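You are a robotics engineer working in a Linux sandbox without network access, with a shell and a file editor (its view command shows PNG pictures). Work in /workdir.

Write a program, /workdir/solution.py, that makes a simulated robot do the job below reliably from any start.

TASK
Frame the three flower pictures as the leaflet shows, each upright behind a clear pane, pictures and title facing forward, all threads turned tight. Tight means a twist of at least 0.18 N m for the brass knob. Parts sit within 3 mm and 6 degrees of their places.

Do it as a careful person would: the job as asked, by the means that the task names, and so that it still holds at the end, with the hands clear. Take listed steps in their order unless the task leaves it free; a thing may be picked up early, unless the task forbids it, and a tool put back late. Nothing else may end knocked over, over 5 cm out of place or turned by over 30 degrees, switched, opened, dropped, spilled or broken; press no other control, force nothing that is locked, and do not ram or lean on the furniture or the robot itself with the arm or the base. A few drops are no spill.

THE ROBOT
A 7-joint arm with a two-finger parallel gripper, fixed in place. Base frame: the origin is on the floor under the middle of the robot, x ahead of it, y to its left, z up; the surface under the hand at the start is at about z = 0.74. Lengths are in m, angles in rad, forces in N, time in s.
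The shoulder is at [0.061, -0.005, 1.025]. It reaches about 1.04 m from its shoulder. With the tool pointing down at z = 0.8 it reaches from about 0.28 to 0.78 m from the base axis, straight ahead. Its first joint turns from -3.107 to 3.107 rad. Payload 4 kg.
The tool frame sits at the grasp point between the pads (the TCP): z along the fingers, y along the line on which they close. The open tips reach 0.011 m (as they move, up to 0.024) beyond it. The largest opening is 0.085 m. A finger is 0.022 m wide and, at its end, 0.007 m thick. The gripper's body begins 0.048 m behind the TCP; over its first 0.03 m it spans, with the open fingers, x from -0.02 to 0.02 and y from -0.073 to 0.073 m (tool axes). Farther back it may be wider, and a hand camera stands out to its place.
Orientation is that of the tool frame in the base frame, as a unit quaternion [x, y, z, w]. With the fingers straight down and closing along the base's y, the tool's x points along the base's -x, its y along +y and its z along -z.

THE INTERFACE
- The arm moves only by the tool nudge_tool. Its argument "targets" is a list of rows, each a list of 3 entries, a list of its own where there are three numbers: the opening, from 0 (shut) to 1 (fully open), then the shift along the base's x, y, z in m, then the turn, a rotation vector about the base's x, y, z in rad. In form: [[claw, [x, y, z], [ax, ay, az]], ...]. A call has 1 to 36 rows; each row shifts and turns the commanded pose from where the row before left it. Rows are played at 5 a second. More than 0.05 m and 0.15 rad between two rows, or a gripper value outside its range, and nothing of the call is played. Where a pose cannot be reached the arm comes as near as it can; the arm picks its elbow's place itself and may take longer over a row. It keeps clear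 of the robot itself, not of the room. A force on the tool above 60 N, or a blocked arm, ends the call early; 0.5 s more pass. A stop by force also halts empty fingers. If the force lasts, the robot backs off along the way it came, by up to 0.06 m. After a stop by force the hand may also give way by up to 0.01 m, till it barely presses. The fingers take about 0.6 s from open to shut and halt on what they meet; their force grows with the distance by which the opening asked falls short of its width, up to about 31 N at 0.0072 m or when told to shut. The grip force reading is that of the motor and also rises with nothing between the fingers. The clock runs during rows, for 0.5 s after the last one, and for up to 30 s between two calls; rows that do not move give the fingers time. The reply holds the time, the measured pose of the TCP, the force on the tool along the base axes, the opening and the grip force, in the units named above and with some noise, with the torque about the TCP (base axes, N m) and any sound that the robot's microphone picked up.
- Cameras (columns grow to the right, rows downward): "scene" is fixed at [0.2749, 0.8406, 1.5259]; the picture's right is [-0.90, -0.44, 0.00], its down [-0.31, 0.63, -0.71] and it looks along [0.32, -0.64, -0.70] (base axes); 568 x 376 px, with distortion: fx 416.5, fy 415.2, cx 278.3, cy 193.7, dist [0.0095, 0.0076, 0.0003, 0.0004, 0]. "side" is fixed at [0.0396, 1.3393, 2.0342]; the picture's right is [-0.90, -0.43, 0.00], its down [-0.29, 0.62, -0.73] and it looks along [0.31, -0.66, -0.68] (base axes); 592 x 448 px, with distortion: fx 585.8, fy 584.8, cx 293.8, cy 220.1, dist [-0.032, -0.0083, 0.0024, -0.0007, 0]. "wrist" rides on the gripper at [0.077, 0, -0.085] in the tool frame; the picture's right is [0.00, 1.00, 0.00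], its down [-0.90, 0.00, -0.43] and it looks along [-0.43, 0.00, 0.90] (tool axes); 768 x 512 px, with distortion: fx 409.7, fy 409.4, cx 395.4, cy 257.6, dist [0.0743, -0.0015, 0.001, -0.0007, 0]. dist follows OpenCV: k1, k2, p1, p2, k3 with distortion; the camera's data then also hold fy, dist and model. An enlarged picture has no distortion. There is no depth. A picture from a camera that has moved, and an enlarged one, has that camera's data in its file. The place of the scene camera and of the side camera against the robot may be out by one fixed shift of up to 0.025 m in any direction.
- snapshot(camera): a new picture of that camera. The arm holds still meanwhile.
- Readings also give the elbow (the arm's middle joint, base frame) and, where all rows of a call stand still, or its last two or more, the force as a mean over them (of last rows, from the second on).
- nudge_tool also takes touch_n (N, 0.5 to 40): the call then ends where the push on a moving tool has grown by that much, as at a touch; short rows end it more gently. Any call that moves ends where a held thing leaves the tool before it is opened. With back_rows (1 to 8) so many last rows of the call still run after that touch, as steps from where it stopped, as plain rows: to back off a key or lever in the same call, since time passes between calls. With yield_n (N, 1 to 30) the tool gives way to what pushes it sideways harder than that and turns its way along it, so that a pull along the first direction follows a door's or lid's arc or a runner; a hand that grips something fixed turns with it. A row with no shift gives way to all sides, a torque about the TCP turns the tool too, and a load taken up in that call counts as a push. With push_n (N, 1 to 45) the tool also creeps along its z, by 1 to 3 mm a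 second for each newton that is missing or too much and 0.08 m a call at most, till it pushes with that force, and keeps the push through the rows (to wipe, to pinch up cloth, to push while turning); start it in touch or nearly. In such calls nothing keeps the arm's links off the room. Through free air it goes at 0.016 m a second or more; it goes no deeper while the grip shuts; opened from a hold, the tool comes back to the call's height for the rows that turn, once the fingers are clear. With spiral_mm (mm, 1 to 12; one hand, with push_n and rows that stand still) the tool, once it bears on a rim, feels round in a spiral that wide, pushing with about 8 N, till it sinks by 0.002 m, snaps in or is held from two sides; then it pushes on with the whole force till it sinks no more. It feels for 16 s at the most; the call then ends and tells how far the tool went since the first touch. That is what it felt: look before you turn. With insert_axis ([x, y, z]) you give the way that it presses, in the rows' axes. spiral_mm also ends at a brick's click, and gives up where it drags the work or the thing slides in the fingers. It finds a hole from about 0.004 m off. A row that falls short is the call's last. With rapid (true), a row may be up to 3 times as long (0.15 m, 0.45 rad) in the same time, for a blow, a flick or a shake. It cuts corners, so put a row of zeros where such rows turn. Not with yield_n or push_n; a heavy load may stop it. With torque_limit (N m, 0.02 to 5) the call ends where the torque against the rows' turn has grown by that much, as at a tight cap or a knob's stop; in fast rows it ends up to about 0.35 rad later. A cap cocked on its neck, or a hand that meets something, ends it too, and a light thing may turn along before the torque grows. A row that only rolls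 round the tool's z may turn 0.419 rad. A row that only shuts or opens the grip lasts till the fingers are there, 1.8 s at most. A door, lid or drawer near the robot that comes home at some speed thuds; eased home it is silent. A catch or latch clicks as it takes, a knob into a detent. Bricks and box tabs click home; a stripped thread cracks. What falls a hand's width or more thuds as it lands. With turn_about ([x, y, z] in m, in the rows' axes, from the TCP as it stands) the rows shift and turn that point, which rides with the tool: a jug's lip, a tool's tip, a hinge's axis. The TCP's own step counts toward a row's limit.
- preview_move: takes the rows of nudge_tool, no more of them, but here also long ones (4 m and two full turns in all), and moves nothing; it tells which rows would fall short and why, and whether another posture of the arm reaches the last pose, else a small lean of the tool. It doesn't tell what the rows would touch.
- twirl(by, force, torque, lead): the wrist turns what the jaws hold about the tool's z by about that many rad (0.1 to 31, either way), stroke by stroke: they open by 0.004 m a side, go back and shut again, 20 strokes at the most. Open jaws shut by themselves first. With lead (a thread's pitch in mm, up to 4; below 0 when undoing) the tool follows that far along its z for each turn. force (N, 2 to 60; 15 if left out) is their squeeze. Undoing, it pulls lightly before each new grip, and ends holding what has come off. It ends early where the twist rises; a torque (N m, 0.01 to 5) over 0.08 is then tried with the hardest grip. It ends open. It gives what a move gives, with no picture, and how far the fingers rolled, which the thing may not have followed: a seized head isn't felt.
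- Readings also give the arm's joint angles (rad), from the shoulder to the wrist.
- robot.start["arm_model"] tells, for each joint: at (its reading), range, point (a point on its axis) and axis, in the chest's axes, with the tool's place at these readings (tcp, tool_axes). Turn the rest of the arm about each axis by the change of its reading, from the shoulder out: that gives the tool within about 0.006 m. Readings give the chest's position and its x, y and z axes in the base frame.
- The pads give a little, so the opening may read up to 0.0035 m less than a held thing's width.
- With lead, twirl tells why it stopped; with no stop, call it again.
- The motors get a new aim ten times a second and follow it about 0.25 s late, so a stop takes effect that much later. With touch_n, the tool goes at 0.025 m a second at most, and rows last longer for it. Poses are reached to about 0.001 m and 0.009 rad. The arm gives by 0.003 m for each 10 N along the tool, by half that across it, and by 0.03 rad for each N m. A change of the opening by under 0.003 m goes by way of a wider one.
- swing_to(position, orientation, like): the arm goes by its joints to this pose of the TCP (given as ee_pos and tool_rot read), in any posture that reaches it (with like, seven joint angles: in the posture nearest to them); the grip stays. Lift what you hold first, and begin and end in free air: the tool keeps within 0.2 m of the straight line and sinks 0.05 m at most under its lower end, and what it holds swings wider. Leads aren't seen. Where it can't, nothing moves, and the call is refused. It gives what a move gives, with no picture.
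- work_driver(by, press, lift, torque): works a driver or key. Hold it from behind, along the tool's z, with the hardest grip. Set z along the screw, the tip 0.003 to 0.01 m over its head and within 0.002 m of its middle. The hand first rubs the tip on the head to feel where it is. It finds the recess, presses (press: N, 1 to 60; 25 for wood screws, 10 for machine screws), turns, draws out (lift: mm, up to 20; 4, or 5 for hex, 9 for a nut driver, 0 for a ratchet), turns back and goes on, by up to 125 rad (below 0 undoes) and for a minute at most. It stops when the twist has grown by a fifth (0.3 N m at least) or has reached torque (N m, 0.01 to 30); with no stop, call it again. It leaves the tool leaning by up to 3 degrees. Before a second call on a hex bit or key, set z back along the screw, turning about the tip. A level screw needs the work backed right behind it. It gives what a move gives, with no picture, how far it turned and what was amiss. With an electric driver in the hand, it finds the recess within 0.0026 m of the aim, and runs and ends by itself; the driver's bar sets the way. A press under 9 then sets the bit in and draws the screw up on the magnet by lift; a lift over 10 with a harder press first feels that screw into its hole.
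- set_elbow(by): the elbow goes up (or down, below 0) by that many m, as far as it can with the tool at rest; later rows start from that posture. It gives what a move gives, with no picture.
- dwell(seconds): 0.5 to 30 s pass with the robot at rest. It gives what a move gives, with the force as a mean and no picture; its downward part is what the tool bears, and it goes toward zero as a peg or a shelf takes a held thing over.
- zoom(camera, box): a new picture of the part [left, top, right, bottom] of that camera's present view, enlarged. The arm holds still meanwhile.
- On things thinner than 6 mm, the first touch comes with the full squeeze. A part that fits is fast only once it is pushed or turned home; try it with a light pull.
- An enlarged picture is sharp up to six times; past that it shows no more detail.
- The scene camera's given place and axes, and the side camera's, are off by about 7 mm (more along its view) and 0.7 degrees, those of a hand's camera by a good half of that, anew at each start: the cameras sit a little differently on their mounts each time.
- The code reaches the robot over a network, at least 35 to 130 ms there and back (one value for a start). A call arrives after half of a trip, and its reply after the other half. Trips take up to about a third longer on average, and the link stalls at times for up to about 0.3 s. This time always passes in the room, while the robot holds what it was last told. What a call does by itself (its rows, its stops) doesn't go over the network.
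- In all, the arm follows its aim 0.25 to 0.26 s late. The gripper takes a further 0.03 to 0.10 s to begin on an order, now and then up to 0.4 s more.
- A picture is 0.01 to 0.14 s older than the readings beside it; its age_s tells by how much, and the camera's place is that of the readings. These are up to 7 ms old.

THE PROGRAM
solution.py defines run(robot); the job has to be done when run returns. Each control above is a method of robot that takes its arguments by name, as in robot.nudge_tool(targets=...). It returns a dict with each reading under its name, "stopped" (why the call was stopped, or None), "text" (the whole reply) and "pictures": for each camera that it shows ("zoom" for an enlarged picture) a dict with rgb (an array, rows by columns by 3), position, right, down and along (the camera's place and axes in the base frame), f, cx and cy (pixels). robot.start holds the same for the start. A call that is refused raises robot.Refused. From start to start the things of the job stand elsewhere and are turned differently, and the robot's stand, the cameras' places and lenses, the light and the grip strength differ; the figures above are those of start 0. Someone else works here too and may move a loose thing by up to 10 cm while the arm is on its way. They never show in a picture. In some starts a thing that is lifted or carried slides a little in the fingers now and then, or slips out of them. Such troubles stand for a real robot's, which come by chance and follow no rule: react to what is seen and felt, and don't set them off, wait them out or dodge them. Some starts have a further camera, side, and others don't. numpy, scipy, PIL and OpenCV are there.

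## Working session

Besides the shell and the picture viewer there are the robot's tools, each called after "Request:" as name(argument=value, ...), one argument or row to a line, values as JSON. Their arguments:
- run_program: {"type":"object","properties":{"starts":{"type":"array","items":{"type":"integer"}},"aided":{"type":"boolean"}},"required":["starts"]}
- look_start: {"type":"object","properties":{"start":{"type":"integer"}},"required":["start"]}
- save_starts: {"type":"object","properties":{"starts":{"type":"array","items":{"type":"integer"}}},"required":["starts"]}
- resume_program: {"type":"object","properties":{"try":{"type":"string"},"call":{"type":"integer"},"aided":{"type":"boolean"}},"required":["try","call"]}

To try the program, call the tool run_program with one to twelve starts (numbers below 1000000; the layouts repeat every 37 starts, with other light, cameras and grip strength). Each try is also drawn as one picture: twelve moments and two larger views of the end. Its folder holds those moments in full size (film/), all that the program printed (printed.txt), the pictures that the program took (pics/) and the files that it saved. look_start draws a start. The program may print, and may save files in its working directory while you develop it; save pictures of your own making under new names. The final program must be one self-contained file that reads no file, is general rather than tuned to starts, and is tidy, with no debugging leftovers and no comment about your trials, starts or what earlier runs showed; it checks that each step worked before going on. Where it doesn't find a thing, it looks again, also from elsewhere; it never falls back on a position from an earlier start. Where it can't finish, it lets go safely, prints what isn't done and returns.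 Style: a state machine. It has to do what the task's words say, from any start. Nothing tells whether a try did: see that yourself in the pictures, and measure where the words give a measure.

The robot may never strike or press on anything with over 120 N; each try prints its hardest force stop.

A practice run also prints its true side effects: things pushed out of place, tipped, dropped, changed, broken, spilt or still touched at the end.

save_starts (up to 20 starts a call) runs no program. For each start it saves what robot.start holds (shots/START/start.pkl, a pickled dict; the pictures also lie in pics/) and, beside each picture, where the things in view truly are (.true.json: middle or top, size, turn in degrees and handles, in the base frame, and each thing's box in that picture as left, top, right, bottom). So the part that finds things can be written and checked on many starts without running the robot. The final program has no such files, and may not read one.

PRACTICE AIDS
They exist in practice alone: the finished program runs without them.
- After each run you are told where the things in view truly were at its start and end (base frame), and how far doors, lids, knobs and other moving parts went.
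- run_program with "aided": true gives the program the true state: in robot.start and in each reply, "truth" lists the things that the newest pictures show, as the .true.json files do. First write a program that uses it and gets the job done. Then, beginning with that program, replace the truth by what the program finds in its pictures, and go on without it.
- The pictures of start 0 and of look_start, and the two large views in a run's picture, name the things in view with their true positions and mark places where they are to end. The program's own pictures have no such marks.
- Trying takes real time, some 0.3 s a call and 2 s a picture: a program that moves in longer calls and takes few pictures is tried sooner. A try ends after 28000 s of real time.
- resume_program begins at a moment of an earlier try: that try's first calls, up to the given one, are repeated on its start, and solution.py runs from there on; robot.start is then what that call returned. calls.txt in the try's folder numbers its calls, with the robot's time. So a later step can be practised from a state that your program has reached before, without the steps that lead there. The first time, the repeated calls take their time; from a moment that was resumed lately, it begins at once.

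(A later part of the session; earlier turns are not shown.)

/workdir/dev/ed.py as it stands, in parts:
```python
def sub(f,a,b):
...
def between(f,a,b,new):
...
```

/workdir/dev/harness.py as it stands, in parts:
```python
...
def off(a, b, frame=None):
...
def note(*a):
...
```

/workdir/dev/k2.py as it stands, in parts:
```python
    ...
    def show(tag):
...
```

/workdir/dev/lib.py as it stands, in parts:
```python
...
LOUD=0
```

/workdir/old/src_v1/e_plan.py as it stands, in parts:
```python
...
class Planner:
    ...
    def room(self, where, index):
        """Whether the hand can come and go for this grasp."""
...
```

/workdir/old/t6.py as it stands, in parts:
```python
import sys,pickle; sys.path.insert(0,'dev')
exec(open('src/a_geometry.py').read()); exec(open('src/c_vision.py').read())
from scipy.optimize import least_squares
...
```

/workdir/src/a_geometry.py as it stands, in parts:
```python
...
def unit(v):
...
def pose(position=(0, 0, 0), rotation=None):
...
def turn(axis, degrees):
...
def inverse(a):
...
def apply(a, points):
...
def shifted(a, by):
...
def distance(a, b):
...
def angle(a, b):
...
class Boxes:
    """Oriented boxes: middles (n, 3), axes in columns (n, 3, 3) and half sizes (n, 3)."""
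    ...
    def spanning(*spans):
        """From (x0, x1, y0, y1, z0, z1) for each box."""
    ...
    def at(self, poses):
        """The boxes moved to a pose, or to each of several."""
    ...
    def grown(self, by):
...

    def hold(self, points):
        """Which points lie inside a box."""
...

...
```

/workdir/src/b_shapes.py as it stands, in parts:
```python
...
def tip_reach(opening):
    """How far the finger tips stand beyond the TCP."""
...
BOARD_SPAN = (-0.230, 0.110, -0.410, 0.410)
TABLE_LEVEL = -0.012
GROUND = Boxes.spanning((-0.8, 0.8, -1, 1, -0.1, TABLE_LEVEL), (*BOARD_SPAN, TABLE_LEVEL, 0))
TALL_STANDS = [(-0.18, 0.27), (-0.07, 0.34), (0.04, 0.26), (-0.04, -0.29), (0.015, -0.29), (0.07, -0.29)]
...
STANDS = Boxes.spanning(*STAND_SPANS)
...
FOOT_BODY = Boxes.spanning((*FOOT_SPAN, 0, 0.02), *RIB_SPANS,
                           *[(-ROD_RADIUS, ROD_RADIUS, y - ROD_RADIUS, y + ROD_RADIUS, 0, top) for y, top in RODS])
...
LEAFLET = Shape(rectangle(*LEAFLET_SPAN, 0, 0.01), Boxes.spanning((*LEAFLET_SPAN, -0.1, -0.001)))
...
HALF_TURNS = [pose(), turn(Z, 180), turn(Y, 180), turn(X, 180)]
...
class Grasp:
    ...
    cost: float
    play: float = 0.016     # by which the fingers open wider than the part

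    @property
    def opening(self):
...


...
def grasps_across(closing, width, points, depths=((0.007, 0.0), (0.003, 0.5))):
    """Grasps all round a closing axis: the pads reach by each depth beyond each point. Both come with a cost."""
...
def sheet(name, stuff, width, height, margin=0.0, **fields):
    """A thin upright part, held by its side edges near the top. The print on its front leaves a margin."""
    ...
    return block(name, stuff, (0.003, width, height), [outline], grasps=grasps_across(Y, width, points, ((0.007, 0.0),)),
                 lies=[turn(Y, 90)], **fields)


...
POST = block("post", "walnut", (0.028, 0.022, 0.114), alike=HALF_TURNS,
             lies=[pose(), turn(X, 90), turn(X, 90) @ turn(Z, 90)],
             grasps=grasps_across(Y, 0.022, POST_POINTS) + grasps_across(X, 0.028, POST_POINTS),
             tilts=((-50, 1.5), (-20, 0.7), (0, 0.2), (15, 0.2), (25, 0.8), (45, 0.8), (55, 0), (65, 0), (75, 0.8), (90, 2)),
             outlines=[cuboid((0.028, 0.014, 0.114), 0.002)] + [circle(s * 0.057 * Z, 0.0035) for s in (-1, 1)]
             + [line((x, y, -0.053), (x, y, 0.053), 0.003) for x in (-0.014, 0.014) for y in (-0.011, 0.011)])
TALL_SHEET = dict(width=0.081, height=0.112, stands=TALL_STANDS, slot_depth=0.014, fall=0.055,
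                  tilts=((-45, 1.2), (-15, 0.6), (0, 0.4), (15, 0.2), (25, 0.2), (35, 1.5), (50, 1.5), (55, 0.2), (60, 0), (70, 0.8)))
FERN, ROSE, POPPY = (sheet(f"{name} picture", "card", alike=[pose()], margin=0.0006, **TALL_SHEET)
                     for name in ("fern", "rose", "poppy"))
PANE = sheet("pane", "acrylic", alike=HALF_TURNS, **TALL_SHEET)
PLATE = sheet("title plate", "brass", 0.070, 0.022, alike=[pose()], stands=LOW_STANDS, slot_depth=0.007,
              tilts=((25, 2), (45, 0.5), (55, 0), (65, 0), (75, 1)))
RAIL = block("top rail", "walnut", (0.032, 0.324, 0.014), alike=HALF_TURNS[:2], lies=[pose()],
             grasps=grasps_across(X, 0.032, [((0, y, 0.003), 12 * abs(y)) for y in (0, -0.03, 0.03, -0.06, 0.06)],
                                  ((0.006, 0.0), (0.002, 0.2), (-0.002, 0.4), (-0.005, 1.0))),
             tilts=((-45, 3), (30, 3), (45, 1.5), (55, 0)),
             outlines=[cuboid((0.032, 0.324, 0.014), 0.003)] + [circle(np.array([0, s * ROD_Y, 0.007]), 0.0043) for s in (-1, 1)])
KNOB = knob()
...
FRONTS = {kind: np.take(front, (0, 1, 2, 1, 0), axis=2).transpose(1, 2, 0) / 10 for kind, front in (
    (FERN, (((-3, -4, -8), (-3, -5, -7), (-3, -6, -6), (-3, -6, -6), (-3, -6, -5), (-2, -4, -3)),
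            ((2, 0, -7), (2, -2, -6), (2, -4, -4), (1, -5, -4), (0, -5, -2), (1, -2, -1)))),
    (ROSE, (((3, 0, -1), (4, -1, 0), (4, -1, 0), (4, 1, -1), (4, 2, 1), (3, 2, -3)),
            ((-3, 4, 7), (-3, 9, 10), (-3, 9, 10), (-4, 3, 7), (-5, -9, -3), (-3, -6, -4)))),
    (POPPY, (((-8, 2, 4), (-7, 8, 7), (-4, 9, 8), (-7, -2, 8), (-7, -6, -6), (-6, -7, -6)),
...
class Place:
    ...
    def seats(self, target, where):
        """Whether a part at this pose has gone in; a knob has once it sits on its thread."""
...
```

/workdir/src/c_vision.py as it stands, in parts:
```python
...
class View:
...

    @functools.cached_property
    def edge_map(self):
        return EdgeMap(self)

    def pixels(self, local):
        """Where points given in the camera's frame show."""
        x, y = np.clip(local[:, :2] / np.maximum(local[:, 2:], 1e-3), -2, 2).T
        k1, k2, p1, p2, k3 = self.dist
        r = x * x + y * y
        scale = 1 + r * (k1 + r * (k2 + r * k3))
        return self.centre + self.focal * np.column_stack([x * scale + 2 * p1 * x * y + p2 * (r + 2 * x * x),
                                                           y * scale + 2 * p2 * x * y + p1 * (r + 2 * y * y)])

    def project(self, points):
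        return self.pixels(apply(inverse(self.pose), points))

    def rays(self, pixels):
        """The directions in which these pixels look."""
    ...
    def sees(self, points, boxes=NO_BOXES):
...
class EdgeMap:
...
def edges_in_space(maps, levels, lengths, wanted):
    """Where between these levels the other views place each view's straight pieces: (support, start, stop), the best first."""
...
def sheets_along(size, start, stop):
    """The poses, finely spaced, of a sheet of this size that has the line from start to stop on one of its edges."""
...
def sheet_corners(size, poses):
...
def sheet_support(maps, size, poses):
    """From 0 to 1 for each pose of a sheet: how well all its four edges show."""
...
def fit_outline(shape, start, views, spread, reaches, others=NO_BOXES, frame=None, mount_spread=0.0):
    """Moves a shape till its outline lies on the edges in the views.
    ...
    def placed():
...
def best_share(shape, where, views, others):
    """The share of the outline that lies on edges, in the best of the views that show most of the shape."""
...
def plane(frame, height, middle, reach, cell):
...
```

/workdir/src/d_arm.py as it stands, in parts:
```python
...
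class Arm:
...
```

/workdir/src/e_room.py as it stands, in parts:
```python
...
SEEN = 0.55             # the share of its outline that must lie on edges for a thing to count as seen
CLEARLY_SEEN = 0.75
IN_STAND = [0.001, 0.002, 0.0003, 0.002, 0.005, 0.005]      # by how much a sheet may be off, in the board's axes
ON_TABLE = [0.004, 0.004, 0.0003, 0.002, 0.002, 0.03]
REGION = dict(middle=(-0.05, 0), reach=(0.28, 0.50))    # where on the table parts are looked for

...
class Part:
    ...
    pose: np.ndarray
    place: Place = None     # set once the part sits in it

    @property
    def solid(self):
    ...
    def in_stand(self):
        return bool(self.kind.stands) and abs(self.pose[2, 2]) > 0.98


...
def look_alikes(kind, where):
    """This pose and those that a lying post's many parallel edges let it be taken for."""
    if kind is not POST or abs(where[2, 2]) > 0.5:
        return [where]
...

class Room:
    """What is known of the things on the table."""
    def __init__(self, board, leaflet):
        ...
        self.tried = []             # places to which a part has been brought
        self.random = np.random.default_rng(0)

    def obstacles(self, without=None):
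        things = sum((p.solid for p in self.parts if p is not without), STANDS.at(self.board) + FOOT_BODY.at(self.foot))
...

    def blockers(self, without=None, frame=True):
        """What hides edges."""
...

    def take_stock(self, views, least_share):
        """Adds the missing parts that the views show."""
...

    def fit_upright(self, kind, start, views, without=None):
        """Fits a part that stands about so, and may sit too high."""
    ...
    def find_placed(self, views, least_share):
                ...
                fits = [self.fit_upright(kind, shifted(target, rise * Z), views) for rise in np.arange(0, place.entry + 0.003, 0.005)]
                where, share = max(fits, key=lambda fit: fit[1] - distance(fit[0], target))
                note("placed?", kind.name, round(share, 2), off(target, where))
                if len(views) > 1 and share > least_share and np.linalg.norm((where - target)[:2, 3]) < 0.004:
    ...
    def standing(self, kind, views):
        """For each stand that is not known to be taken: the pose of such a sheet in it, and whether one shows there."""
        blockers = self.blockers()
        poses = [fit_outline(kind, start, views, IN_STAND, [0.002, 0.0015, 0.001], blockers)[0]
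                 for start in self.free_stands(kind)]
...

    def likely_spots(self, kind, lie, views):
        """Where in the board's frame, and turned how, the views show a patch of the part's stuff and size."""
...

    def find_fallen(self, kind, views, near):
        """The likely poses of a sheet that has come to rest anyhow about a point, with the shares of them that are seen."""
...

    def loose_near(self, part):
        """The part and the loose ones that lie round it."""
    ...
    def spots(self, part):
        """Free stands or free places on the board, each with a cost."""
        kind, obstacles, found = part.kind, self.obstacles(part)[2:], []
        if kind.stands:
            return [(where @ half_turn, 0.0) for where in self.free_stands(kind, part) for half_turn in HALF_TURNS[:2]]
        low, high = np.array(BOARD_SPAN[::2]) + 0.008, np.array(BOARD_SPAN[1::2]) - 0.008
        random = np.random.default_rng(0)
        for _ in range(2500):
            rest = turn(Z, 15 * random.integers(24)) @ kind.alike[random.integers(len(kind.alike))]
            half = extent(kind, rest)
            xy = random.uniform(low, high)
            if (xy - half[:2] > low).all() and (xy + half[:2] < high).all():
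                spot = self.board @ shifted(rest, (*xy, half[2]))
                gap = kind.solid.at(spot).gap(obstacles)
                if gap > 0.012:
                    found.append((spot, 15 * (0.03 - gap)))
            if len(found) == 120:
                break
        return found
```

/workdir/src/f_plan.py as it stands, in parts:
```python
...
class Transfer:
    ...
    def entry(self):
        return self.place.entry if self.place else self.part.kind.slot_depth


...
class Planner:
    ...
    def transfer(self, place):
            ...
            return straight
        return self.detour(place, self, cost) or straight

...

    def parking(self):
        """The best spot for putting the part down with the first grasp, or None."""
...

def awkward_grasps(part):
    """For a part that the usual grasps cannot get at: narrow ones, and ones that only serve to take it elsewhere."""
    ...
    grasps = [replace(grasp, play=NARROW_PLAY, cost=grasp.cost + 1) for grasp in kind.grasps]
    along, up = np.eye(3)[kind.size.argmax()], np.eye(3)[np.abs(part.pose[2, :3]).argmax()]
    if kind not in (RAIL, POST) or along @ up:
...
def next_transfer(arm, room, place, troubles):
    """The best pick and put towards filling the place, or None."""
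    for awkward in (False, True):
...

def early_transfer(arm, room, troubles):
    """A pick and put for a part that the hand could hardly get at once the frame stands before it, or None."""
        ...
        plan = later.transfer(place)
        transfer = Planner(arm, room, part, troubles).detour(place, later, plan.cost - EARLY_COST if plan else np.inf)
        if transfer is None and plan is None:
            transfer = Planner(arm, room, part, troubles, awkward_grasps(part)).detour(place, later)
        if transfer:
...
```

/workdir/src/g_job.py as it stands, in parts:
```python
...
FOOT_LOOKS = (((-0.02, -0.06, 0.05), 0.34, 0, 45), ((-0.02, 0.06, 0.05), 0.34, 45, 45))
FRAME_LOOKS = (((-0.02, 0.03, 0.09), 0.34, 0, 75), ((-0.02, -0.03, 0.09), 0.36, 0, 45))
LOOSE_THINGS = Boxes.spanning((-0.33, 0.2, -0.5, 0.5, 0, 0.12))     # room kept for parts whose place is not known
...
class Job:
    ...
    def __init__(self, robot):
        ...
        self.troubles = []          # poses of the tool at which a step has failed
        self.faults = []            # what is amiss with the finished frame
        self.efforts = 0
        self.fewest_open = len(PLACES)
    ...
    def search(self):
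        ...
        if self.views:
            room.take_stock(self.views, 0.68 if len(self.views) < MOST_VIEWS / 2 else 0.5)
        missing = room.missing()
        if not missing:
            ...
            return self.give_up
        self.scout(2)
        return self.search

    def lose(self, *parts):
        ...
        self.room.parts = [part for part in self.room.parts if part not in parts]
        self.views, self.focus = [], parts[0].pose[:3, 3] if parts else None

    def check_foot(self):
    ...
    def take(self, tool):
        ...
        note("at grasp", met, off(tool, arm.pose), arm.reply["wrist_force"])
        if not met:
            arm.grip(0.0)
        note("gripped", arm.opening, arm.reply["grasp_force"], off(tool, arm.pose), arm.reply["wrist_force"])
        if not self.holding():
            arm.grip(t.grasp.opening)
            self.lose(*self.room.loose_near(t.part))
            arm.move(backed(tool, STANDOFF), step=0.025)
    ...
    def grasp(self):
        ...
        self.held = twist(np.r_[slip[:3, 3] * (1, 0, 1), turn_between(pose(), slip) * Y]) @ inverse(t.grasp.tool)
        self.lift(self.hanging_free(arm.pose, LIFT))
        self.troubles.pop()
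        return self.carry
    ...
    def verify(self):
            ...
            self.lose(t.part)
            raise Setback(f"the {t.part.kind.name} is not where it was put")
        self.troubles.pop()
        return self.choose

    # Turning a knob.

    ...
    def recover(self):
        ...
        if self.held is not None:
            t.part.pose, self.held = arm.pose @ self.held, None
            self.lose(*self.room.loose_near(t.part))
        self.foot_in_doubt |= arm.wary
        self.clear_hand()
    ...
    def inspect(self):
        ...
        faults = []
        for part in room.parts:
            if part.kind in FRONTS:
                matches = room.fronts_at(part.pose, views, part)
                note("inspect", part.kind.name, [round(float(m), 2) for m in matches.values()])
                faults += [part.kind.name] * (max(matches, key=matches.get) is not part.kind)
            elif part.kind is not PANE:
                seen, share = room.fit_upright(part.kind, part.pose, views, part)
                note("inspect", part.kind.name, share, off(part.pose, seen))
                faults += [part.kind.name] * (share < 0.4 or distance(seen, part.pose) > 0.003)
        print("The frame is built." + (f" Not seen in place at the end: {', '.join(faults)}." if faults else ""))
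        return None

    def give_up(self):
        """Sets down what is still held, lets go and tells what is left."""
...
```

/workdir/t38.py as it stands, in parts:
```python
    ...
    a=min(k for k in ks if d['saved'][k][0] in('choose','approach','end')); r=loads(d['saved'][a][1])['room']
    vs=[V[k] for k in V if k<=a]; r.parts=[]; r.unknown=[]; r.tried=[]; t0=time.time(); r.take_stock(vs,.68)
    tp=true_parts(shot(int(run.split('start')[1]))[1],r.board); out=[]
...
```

View /workdir/pics/m.png

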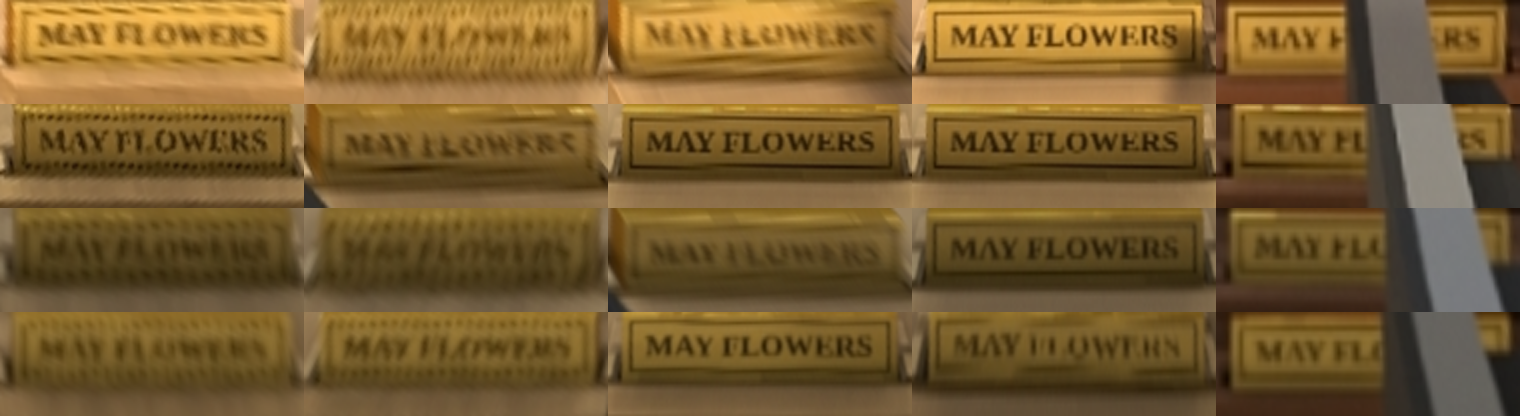

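```bash
cd /workdir && cat > /tmp/e4.py <<'EOF'
exec(open('/workdir/dev/ed.py').read())
b,e,f,g='src/b_shapes.py','src/e_room.py','src/f_plan.py','src/g_job.py'
# shapes
sub(b,'''    play: float = 0.016     # by which the fingers open wider than the part
''','''    play: float = 0.016     # by which the fingers open wider than the part
    press: float = 0.0      # how much deeper the fingers go unless they touch what the part lies on
''')
sub(b,'''                 lies=[turn(Y, 90)], **fields)''','''                 lies=[turn(Y, 90), turn(Y, -90)], **fields)''')
sub(b,'''(55, 0.2), (60, 0), (70, 0.8)))''','''(55, 0.2), (60, 0),
                         (70, 0.8), (90, 1.5)))''')
# room
sub(e,'''    place: Place = None     # set once the part sits in it
''','''    place: Place = None     # set once the part sits in it
    unread: bool = False    # for a sheet whose front has not been seen, so that its top is not known
''')
sub(e,'''        return bool(self.kind.stands) and abs(self.pose[2, 2]) > 0.98
''','''        return bool(self.kind.stands) and abs(self.pose[2, 2]) > 0.99
''')
between(e,'''IN_STAND = [''','''REGION = ''','''IN_STAND = [0.001, 0.002, 0.0003, 0.002, 0.005, 0.005]      # by how much a thing may be off: shifts, then turns
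ON_TABLE = [0.004, 0.004, 0.0003, 0.002, 0.002, 0.03]
ON_ITS_FACE = [0.0003, 0.002, 0.002, 0.02, 0.003, 0.003]
''')
sub(e,'''    """This pose and those that a lying post's many parallel edges let it be taken for."""
    if kind''','''    """This pose and those near it: a sheet may lean in its slot, and a lying post has many parallel edges."""
    if kind.stands and abs(where[2, 2]) > 0.99:
        sole = pose(kind.lower_end * np.sign(where[2, 2]))
        return [where @ sole @ turn(Y, lean) @ inverse(sole) for lean in (0, -2, 2, -4, 4)]
    if kind''')
sub(e,'''        self.random = np.random.default_rng(0)
''','''        self.tumbled = set()        # the kinds of which a part has been dropped
        self.random = np.random.default_rng(0)
''')
between(e,'''    def take_stock(self''','''    def fit_upright''','''    def take_stock(self, views, least_share, focus):
        """Adds the missing parts that the views show."""
        self.doubtful = []
        self.find_standing(views)
        self.find_placed(views, least_share)
        for kind in (RAIL, POST, KNOB):
            if kind in self.missing():
                self.find_lying(kind, views, least_share)
        for kind in (*FRONTS, PANE, PLATE):
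            if kind in self.missing() and len(views) >= (14 if focus is None else 4):
                self.find_fallen(kind, views, least_share, focus)

    def refit(self, part, view):
        """The pose of a loose part that is seen from near, and the share seen."""
        def fit(start):
            flat = part.kind.stands and not part.in_stand
            return fit_outline(part.kind, start, [view], ON_ITS_FACE if flat else IN_STAND if part.in_stand else ON_TABLE,
                               [0.004, 0.003, 0.002, 0.001, 0.001], self.blockers(part), None if flat else self.level(start))

        seen, share = fit(part.pose)
        if share < CLEARLY_SEEN:
            other, better = max(map(fit, look_alikes(part.kind, part.pose)), key=lambda found: found[1])
            note("other?", share, better, off(seen, other, self.level(seen)))
            if better > share + 0.15:
                return other, better
        return seen, share

''')
sub(e,'''                where, share = max(fits, key=lambda fit: fit[1] - distance(fit[0], target))
''','''                where, share = max(fits, key=lambda fit: fit[1] + 0.15 * place.seats(target, fit[0]))
''')
between(e,'''        blockers = self.blockers()
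        poses = [fit_outline(kind, start, views, IN_STAND''','''    def likely_spots''','''        blockers, fits = self.blockers(), []
        for stand in self.free_stands(kind):
            leans = [fit_outline(kind, start, views, IN_STAND, [0.002, 0.0015, 0.001], blockers) for start in look_alikes(kind, stand)]
            where, _ = max(leans, key=lambda fit: fit[1] - 0.5 * angle(fit[0], stand))
            fits.append((best_share(kind, where, views, blockers), where))
        note("standing", kind.name, [(round(share, 2), round(float(np.degrees(angle(w, self.board))))) for share, w in fits])
        return [(where, share > 0.45) for share, where in sorted(fits, key=lambda fit: -fit[0])]

    def find_standing(self, views):
        """Pictures are told by their fronts; once they are all known, the other sheets of their size are panes."""
        if PLATE in self.missing() and PLATE not in self.tumbled:
            self.parts += [Part(PLATE, where) for where, shows in self.standing(PLATE, views) if shows]
        sheets = self.standing(PANE, views) if self.missing().keys() & {PANE, *FRONTS} else []
        matches = [(*self.front(kind, where, views), kind, where) for where, _ in sheets for kind in FRONTS]
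        note("fronts", [(round(float(m[0]), 2), m[2].name[:4]) for m in sorted(matches, key=lambda match: -match[0])[:5]])
        for match, turned, kind, where in sorted(matches, key=lambda found: -found[0]):
            if match > READ and kind in self.missing():
                self.parts.append(Part(kind, turned))
                sheets = [sheet for sheet in sheets if sheet[0] is not where]
        self.unknown = [where for where, shows in sheets if shows]
        if not self.missing().keys() & FRONTS.keys():
            self.parts += [Part(PANE, where) for where in self.unknown[:self.missing()[PANE]]]
            self.unknown = []

    def front(self, kind, where, views):
        """How well, up to 1, the views show this kind's front on a sheet, and the sheet's pose turned to suit it."""
        blockers, best = self.blockers(), (0.0, where)
        for turned, view in itertools.product(where @ np.array(HALF_TURNS), views):
            if -turned[:3, 0] @ unit(view.eye - turned[:3, 3]) > 0.2:
                match = title_match(view, turned, blockers) if kind is PLATE else picture_match(view, turned, blockers, FRONTS[kind])
                best = max(best, (match, turned), key=lambda found: found[0])
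        return best

''')
sub(e,'''CLEARLY_SEEN = 0.75
''','''CLEARLY_SEEN = 0.75
READ = 0.8              # how well a front must match
''')
sub(e,'''class Room:''','''def picture_match(view, where, blockers, front):
    """Up to 1: how well the colours on the front of a sheet match those of a picture."""
    z, y = np.meshgrid(np.linspace(0.042, -0.042, 36), np.linspace(0.038, -0.038, 30), indexing="ij")
    points = apply(where, np.stack([0 * y - 0.0015, y, z], -1))
    seen = view.sees(points.reshape(-1, 3), view.hand + blockers.apart_from(where)).reshape(6, 6, 5, 6).all((1, 3))
    if seen.mean() < 0.6:
        return 0.0
    patches = tints_at(view, points)[0].reshape(6, 6, 5, 6, 3).mean((1, 3))[seen][:, 1:]
    patches -= patches.mean(0)
    return patches.ravel() @ unit((front[seen] - front[seen].mean(0)).ravel()) / np.hypot(np.linalg.norm(patches), 0.3)


def title_match(view, where, blockers):
    """Up to 1: how much the front of the plate is mottled with letters along its upper half, and plain below."""
    z, y = np.meshgrid((0.0053, 0.0038, 0.0023, -0.0033, -0.0043, -0.0053), np.linspace(0.027, -0.027, 108), indexing="ij")
    points = apply(where, np.stack([0 * y - 0.0015, y, z], -1))
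    seen = view.sees(points.reshape(-1, 3), view.hand + blockers.apart_from(where)).reshape(2, -1)
    if seen[0].mean() < 0.5:
        return 0.0
    light = tints_at(view, points)[0][..., 0]
    ripple = np.abs(light - cv2.blur(light, (13, 1))).reshape(2, -1)
    letters, below = (np.median(band[visible]) if visible.mean() > 0.5 else 0.0 for band, visible in zip(ripple, seen))
    return letters / np.hypot(letters, 0.008 + below)


class Room:''')
between(e,'''    def find_fallen(self''','''    def loose_near''','''    def find_fallen(self, kind, views, least_share, focus):
        """Looks for a sheet that has come to rest anyhow. A front that does not show is taken to face away."""
        near = self.board[:3, 3] if focus is None else focus
        views = sorted(views[-8:], key=lambda view: -view.sees(plane(self.level(pose(near)), 0, (0, 0), (0.1, 0.1), 0.05).reshape(-1, 3), view.hand).sum())[:6]
        things, fits = self.things(), []
        for start in self.likely_sheets(kind, [view.edge_map for view in views], near, 0.55 if focus is None else 0.3):
            if all(distance(start, where) > 0.005 for where, _ in fits):
                where, share = fit_outline(kind, start, views, [0.004] * 3 + [0.06] * 3, [0.005, 0.003, 0.002, 0.001, 0.001], self.blockers())
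                solid = kind.solid.at(where)
                note("  fallen?", share, apply(inverse(self.board), where[:3, 3]), where[2, :3], solid.gap(things), solid.gap(self.obstacles())) if LOUD else 0
                if solid.gap(things) > -0.003 and solid.gap(self.obstacles()) < 0.002:
                    fits.append((where, (share + best_share(kind, where, views, self.blockers())) / 2))
        note("fallen", kind.name, [(round(s, 2), apply(inverse(self.board), w[:3, 3]), w[2, :3].round(2)) for w, s in sorted(fits, key=lambda fit: -fit[1])[:3]])
        if fits:
            where, share = max(fits, key=lambda fit: fit[1])
            match, turned = (1.0, where) if kind is PANE else self.front(kind, where, views)
            if match < READ:
                eye = np.mean([view.eye for view in views], axis=0)
                turned = max(where @ np.array(HALF_TURNS), key=lambda a: a[:3, 0] @ (eye - a[:3, 3]) + a[2, 2])
            note("front", match)
            (self.parts if share > least_share else self.doubtful).append(Part(kind, turned, unread=match < READ))

    def likely_sheets(self, kind, maps, near, reach):
        """Rough poses of a sheet that has one of the straight edges in the views for a side, the best first."""
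        things, ground = self.things(), GROUND.grown(-0.003).at(self.board)
        edges = edges_in_space(maps, self.board[2, 3] + np.arange(TABLE_LEVEL, 0.17, 0.003), (0.018, kind.size.max() + 0.004),
                               lambda points: np.linalg.norm((points - near)[:, :2], axis=1) < reach)
        known, found = (things + STANDS.at(self.board)).grown(0.002), []
        for start, stop in [edge[1:] for edge in edges if known.hold(np.linspace(*edge[1:], 5)).mean() < 0.7][:80]:
            poses = sheets_along(kind.size, start, stop)
            poses = poses[~ground.hold(sheet_corners(kind.size, poses).reshape(-1, 3)).reshape(-1, 4).any(1)]
            support = sheet_support(maps, kind.size, poses)
            free = (i for i in np.argsort(-support)[:40] if kind.solid.at(poses[i]).gap(things) > -0.003)
            found += [(support[i], poses[i]) for i in itertools.islice(free, 1)]
        return [where for _, where in sorted(found, key=lambda item: -item[0])[:25]]

''')
between(e,'''    def obstacles(self''','''    def blockers''','''    def things(self, without=None):
        """All that stands on the board or the table."""
        leaflet = LEAFLET.solid.grown(0.009).at(self.board @ self.leaflet)
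        return sum((p.solid for p in self.parts if p is not without), FOOT_BODY.at(self.foot) + leaflet)

    def obstacles(self, without=None):
        return GROUND.at(self.board) + (STANDS.at(self.board) + self.things(without)).grown(0.001)

''')
sub(b,'''GROUND = Boxes.spanning((-0.8, 0.8, -1, 1, -0.1, TABLE_LEVEL), (*BOARD_SPAN, TABLE_LEVEL, 0))''','''GROUND = Boxes.spanning((-0.8, 0.8, -1, 1, -0.2, TABLE_LEVEL), (*BOARD_SPAN, -0.1, 0))''')
between(e,'''        kind, obstacles, found = part.kind, self.obstacles(part)[2:], []''',None,'''        kind, obstacles, found = part.kind, self.obstacles(part)[2:], []
        low, high = np.array(BOARD_SPAN[::2]) + 0.008, np.array(BOARD_SPAN[1::2]) - 0.008
        random, rests = np.random.default_rng(0), kind.lies if kind.stands else kind.alike
        for _ in range(2500):
            rest = turn(Z, 15 * random.integers(24)) @ rests[random.integers(len(rests))]
            half = extent(kind, rest)
            xy = random.uniform(low, high)
            if (xy - half[:2] > low).all() and (xy + half[:2] < high).all():
                spot = self.board @ shifted(rest, (*xy, half[2]))
                gap = kind.solid.at(spot).gap(obstacles)
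                if gap > 0.012:
                    found.append((spot, 15 * (0.03 - gap)))
            if len(found) == 120:
                break
        if not kind.stands:
            return found
        hidden = 0 if kind is PANE else 2   # the cost of a front that faces away or down
        turns = HALF_TURNS if kind is PANE or part.unread else HALF_TURNS[:2]
        return [(spot, cost + 2 + 2 * hidden * (spot[2, 0] > 0)) for spot, cost in found] \\
            + [(where @ turned, hidden * (turned[0, 0] < 0)) for where in self.free_stands(kind, part) for turned in turns]
''')
sub('src/a_geometry.py','''    def hold(self, points):''','''    def apart_from(self, where):
        """Without the box that has its middle at this pose."""
        return self[np.linalg.norm(self.middle - where[:3, 3], axis=1) > 0.002]

    def hold(self, points):''')
# planner
sub(f,'''        return self.place.entry if self.place else self.part.kind.slot_depth
''','''        return self.place.entry if self.place else self.part.kind.slot_depth * (abs(self.target[2, 2]) > 0.5)
''')
between(f,'''        return self.detour(place, self, cost) or straight''','''    def parking''','''        return self.detour(self.onward(place), cost) or straight

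    def onward(self, place):
        """A function that tells what it costs to bring the part from a spot to its place, or the least that it can."""
        indices, costs, _ = self.endings(place)

        def cost(spot, least):
            if least:
                return min(np.min(costs + self.strain(spot @ alike, LIFT, indices), initial=np.inf) for alike in self.kind.alike)
            return self.best(spot, indices, costs)[0]
        return cost

    def detour(self, onward, limit=np.inf):
        """The pick and put to the spot that is best with the cost of going on from it, if that is under the limit."""
        strains = self.strain(self.part.pose, LIFT)
        firsts = np.array([i for i in np.flatnonzero(np.isfinite(strains)) if self.has_room(self.part.pose, i)], int)
        options, chosen = [], None
        for spot, extra in self.room.spots(self.part) if len(firsts) else ():
            first = self.costs[firsts] + strains[firsts] + self.strain(spot, LIFT, firsts) + REGRASP_COST + extra
            options.append((first.min() + onward(spot, True), first, spot))
        for bound, first, spot in sorted(options, key=lambda option: option[0])[:80]:
            if bound >= limit - 0.1:
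                break
            rank = next((r for r in np.argsort(first)[:np.isfinite(first).sum()] if self.has_room(spot, firsts[r])), None)
            total = np.inf if rank is None else first[rank] + onward(spot, False)
            if total < limit:
                limit, chosen = total, Transfer(self.part, pose(), self.grasps[firsts[rank]], spot, None, 0.0, total)
        return chosen

''')
sub(f,'''def awkward_grasps(part):''','''@functools.cache
def shallow_grasps(kind):
    """Grasps for a sheet that lies on something: the leading corners of the pads only just take its side edges."""
    half, width, grasps = kind.size[2] / 2, kind.size[1], []
    edge = np.arange(-half, half, 0.0005)[:, None] * Z
    points = [(z * Z, 0) for z in (half - 0.012, half - 0.018, 0, 0.018 - half, 0.012 - half)]
    for grasp, depth in itertools.product(grasps_across(Y, width, points, ((0, 0),)), (0.003, 0.0002, -0.0008)):
        along, _, inward = grasp.tool[0, :3]
        tool = shifted(grasp.tool, (depth - 0.011 * abs(along)) * np.sign(inward) * X)
        x, _, z = apply(inverse(tool), edge).T
        contact = 0.0005 * np.sum((np.abs(x) < 0.011) & (z < tip_reach(width) + max(0.0015 - depth, 0)))
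        if abs(inward) > 0.7 and grasp.tilt % 10 == 0 and contact >= 0.0025:
            grasps.append(Grasp(tool, width, grasp.tilt, 1 + 0.003 / contact - 150 * depth, NARROW_PLAY, 0.0055 - depth))
    return grasps


def awkward_grasps(part):''')
sub(f,'''    along, up = np.eye(3)[kind.size.argmax()]''','''    if kind.stands:
        return kind.grasps + grasps + shallow_grasps(kind)
    along, up = np.eye(3)[kind.size.argmax()]''')
between(f,'''    """The best pick and put towards filling the place, or None."""''','''def early_transfer''','''    """The best pick and put towards filling the place. For a sheet that may be one that only leaves it better placed."""
    parts = room.loose(place.kind)
    for awkward in (False, True):
        options = [Planner(arm, room, part, troubles, awkward and awkward_grasps(part)).transfer(place)
                   for part in parts if not part.unread]
        if any(options):
            return min(filter(None, options), key=lambda option: option.cost)
    options = (Planner(arm, room, part, troubles, awkward_grasps(part)).detour(lambda spot, least: 0) for part in parts if part.kind.stands)
    return next(filter(None, options), None)


''')
sub(f,'''.detour(place, later, plan.cost - EARLY_COST if plan else np.inf)''','''.detour(later.onward(place), plan.cost - EARLY_COST if plan else np.inf)''')
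sub(f,'''awkward_grasps(part)).detour(place, later)''','''awkward_grasps(part)).detour(later.onward(place))''')
# job
sub(g,'''FRAME_LOOKS = ''','''ROUND_LOOKS = (((-0.07, 0, 0), 0.36, 0, 25), ((-0.04, -0.08, 0), 0.36, 65, 55), ((-0.09, 0, 0), 0.36, 0, 60),
               ((-0.04, 0.08, 0), 0.36, -65, 55), ((-0.07, 0, 0), 0.36, 0, -10))
FRAME_LOOKS = ''')
sub(g,'''else 0.5)
        missing''','''else 0.5, self.focus)
        missing''')
sub(g,'''        self.scout(2)
        return self.search
''','''        if self.focus is not None and len(self.views) < 2 and any(kind.stands for kind in missing):
            self.views += self.look_at(room.level(pose(self.focus)), ROUND_LOOKS)
        else:
            self.scout(2)
        return self.search
''')
sub(g,'''        self.views, self.focus = [], parts[0].pose[:3, 3] if parts else None
''','''        self.views, self.focus = [], np.r_[parts[0].pose[:2, 3], self.room.board[2, 3] + 0.02] if parts else None
''')
between(g,'''        if not met:
            arm.grip(0.0)''','''        if not self.holding():
            arm.grip(t.grasp.opening)
            self.lose''','''        if not met and t.grasp.press:
            arm.feel(backed(tool, -t.grasp.press), 3, 0.0015)
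            note("pressed", off(tool, arm.pose), arm.reply["wrist_force"])
        if not met:
            arm.grip(t.grasp.width - 0.008)
            arm.grip(0.0 if arm.opening > t.grasp.width - 0.004 else arm.claw)
        note("gripped", arm.opening, arm.reply["grasp_force"], off(tool, arm.pose), arm.reply["wrist_force"])
''')
sub(g,'''        self.lift(self.hanging_free(arm.pose, LIFT))
''','''        if t.grasp.press:
            arm.play([arm.row(0.004 * Z)])
        self.lift(self.hanging_free(arm.pose, LIFT))
''')
sub(g,'''            raise Setback(f"the {t.part.kind.name} is not where it was put")
        self.troubles.pop()
''','''            raise Setback(f"the {t.part.kind.name} is not where it was put")
        if t.part.unread:
            self.lose(t.part)
        self.troubles.pop()
''')
sub(g,'''            t.part.pose, self.held = arm.pose @ self.held, None
''','''            t.part.pose, self.held = arm.pose @ self.held, None
            self.room.tumbled.add(t.part.kind)
''')
between(g,'''        faults = []
        for part in room.parts:''','''        return None

    def give_up''','''        for part in room.parts:
            if part.kind in FRONTS:
                match, turned = room.front(part.kind, part.pose, views)
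                note("inspect", part.kind.name, match)
                good = match > 0.5 and angle(turned, part.pose) < 1
            else:
                seen, share = room.fit_upright(part.kind, part.pose, views, part)
                note("inspect", part.kind.name, share, off(part.pose, seen))
                good = part.kind is PANE or share > 0.4 and distance(seen, part.pose) < 0.003
            if not good:
                self.faults.append(f"the {part.kind.name} is not seen in its place")
        print("The frame is built" + (f", but {' and '.join(self.faults)}." if self.faults else "."))
''')
EOF
python /tmp/e4.py; sed -i 's/r.take_stock(vs,.68)/r.take_stock(vs,.68,None)/; s/r.tried=\[\];/r.tried=[]; r.tumbled=set();/' t38.py; python t38.py 019_start0 019_start1 019_start3 019_start6 019_start8 019_start10 019_start19
```

```text
019_start0 10 19s missing [] 
019_start1 14 25s missing [] post@[-0.154 -0.319  0.011] [-0.5 -4.9 -3. ]
019_start3 10 17s missing ['fern picture', 'pane', 'pane', 'pane'] 
019_start6 12 16s missing [] post@[-0.153 -0.319  0.011] [-0.1 -3.6 -4.1]
019_start8 10 17s missing ['post'] 
019_start10 12 27s missing ['top rail'] 
019_start19 10 21s missing [] post@[-0.153 -0.375  0.011] [ 0.2 -4.6 -3.7]
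```

```bash
cd /workdir && L=1 python t38.py 019_start3 019_start8 019_start10 019_start19 2>&1 | grep -v "cand brass\|cand knob" | cut -c1-190 | grep -v "cand" ; grep -E "fronts|found|weak" runs/019_start{3,8,10}/notes.txt | cut -c1-150 | awk -F'#' '{split($2,a," "); if (a[1]<45) print}' | head -50
```

```text
 standing title plate [(1.0, 4)]
 standing pane [(0.43, 0), (0.98, 0), (0.73, 0), (0.94, 0), (0.99, 0), (0.65, 0)]
 fronts [(0.99, 'popp'), (0.99, 'rose'), (0.68, 'fern'), (0.34, 'popp'), (0.26, 'popp')]
 found top rail 0.890 [-0.106  0.     0.007]
 found post 0.940 [-0.154 -0.37   0.014]
 found post 0.900 [-0.153 -0.26   0.014]
 found post 0.900 [-0.153 -0.316  0.014]
 found post 0.880 [-0.153 -0.205  0.014]
 found knob 0.880 [-0.08   0.219  0.015]
 found knob 0.860 [-0.241 -0.363  0.003]
019_start3 10 14s missing ['fern picture', 'pane', 'pane', 'pane'] 
 standing title plate [(0.88, 2)]
 standing pane [(0.41, 0), (0.66, 0), (0.74, 0), (0.84, 0), (0.92, 0), (0.53, 0)]
 fronts [(0.99, 'popp'), (0.99, 'rose'), (0.96, 'fern'), (0.46, 'popp'), (0.28, 'popp')]
 found top rail 0.840 [-0.106  0.     0.007]
 found post 0.850 [-0.153 -0.37   0.014]
 found post 0.830 [-0.154 -0.26   0.014]
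 found post 0.830 [-0.153 -0.316  0.014]
 weak post 0.640 [-0.154 -0.207  0.011]
 found knob 0.830 [-0.182 -0.142  0.015]
 found knob 0.780 [-0.013 -0.215  0.015]
019_start8 10 20s missing ['post'] 
 standing title plate [(1.0, 2)]
 standing pane [(0.8, 0), (0.88, 0), (0.67, 0), (0.66, 0), (0.69, 0), (0.52, 0)]
 fronts [(0.99, 'rose'), (0.99, 'popp'), (0.97, 'fern'), (0.35, 'popp'), (0.3, 'popp')]
 weak top rail 0.630 [-0.116  0.1    0.007]
 found post 0.850 [-0.154 -0.26   0.014]
 found post 0.870 [-0.153 -0.37   0.014]
 found post 0.800 [-0.153 -0.316  0.014]
 found post 0.850 [-0.154 -0.206  0.014]
 found knob 0.750 [-0.245  0.014  0.003]
 found knob 0.750 [ 0.088 -0.04   0.015]
019_start10 12 25s missing ['top rail'] 
 standing title plate [(0.87, 0)]
 standing pane [(0.64, 0), (0.6, 2), (0.99, 0), (0.98, 0), (0.98, 0), (0.82, 2)]
 fronts [(0.99, 'popp'), (0.99, 'rose'), (0.81, 'fern'), (0.35, 'popp'), (0.25, 'popp')]
 found top rail 0.850 [-0.249  0.143 -0.005]
 found post 0.840 [-0.153 -0.205  0.014]
 found post 0.820 [-0.153 -0.26   0.014]
 found post 0.910 [-0.153 -0.375  0.011]
 found post 0.840 [-0.153 -0.316  0.014]
 found knob 0.870 [ 0.088 -0.068  0.015]
 found knob 0.890 [-0.157 -0.126  0.015]
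019_start19 10 19s missing [] post@[-0.153 -0.375  0.011] [ 0.2 -4.6 -3.7]
runs/019_start3/notes.txt:#28 t63 fronts [(0.99, 'popp'), (0.99, 'rose'), (0.68, 'fern'), (0.39, 'fern'), (0.34, 'popp'), (0.26, 'popp'), (0.25, 'popp
runs/019_start3/notes.txt:#28 t63 found top rail 0.940 [-0.105  0.     0.007]
runs/019_start3/notes.txt:#28 t63 found post 0.870 [-0.153 -0.371  0.014]
runs/019_start3/notes.txt:#28 t63 weak post 0.410 [-0.153 -0.205  0.014]
runs/019_start3/notes.txt:#28 t63 weak post 0.400 [-0.153 -0.316  0.014]
runs/019_start3/notes.txt:#28 t63 found post 0.740 [-0.153 -0.26   0.014]
runs/019_start3/notes.txt:#28 t63 weak post 0.350 [-0.153 -0.319  0.011]
runs/019_start3/notes.txt:#28 t63 weak post 0.280 [-0.152 -0.206  0.011]
runs/019_start3/notes.txt:#28 t63 found knob 0.890 [-0.242 -0.363  0.003]
runs/019_start3/notes.txt:#28 t63 found knob 0.890 [-0.08   0.219  0.015]
runs/019_start3/notes.txt:#28 t63 not found: post, fern picture, pane
runs/019_start3/notes.txt:#34 t82 fronts [(0.97, 'fern'), (0.72, 'fern'), (0.34, 'popp'), (0.26, 'popp'), (0.25, 'popp'), (0.21, 'fern'), (0.18, 'rose
runs/019_start3/notes.txt:#34 t82 found post 0.920 [-0.153 -0.205  0.014]
runs/019_start3/notes.txt:#34 t82 found post 0.910 [-0.153 -0.316  0.014]
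runs/019_start8/notes.txt:#26 t53 fronts [(0.99, 'popp'), (0.99, 'rose'), (0.96, 'fern'), (0.63, 'fern'), (0.47, 'popp'), (0.28, 'popp'), (0.2, 'fern'
runs/019_start8/notes.txt:#26 t53 found top rail 0.840 [-0.106  0.     0.007]
runs/019_start8/notes.txt:#26 t53 found post 0.810 [-0.153 -0.26   0.014]
runs/019_start8/notes.txt:#26 t53 found post 0.770 [-0.153 -0.316  0.014]
runs/019_start8/notes.txt:#26 t53 found post 0.700 [-0.153 -0.371  0.014]
runs/019_start8/notes.txt:#26 t53 weak post 0.520 [-0.153 -0.205  0.014]
runs/019_start8/notes.txt:#26 t53 found knob 0.820 [-0.182 -0.142  0.015]
runs/019_start8/notes.txt:#26 t53 found knob 0.770 [-0.013 -0.215  0.015]
runs/019_start8/notes.txt:#26 t53 not found: post
runs/019_start8/notes.txt:#32 t77 fronts []
runs/019_start8/notes.txt:#32 t77 found post 0.720 [-0.153 -0.205  0.014]
runs/019_start8/notes.txt:#43 t107 REFUSED swing_to it found no way there; nothing moved
runs/019_start8/notes.txt:#44 t111 REFUSED swing_to it found no way there; nothing moved
runs/019_start10/notes.txt:#28 t65 fronts [(0.99, 'rose'), (0.99, 'popp'), (0.97, 'fern'), (0.59, 'fern'), (0.35, 'popp'), (0.3, 'popp'), (0.22, 'popp
runs/019_start10/notes.txt:#28 t65 found top rail 0.740 [-0.116  0.1    0.007]
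runs/019_start10/notes.txt:#28 t65 found post 0.850 [-0.153 -0.26   0.014]
runs/019_start10/notes.txt:#28 t65 found post 0.840 [-0.153 -0.316  0.014]
runs/019_start10/notes.txt:#28 t65 found post 0.890 [-0.153 -0.37   0.014]
runs/019_start10/notes.txt:#28 t65 found post 0.800 [-0.153 -0.205  0.014]
runs/019_start10/notes.txt:#28 t65 found knob 0.770 [ 0.088 -0.04   0.015]
runs/019_start10/notes.txt:#28 t65 weak knob 0.630 [-0.246  0.014  0.003]
runs/019_start10/notes.txt:#28 t65 weak knob 0.440 [-0.243  0.012  0.   ]
runs/019_start10/notes.txt:#28 t65 not found: knob
runs/019_start10/notes.txt:#34 t84 fronts []
runs/019_start10/notes.txt:#34 t84 weak knob 0.610 [-0.246  0.014  0.003]
runs/019_start10/notes.txt:#34 t84 not found: knob
runs/019_start10/notes.txt:#40 t96 fronts []
runs/019_start10/notes.txt:#40 t96 found knob 0.610 [-0.246  0.014  0.003]
```

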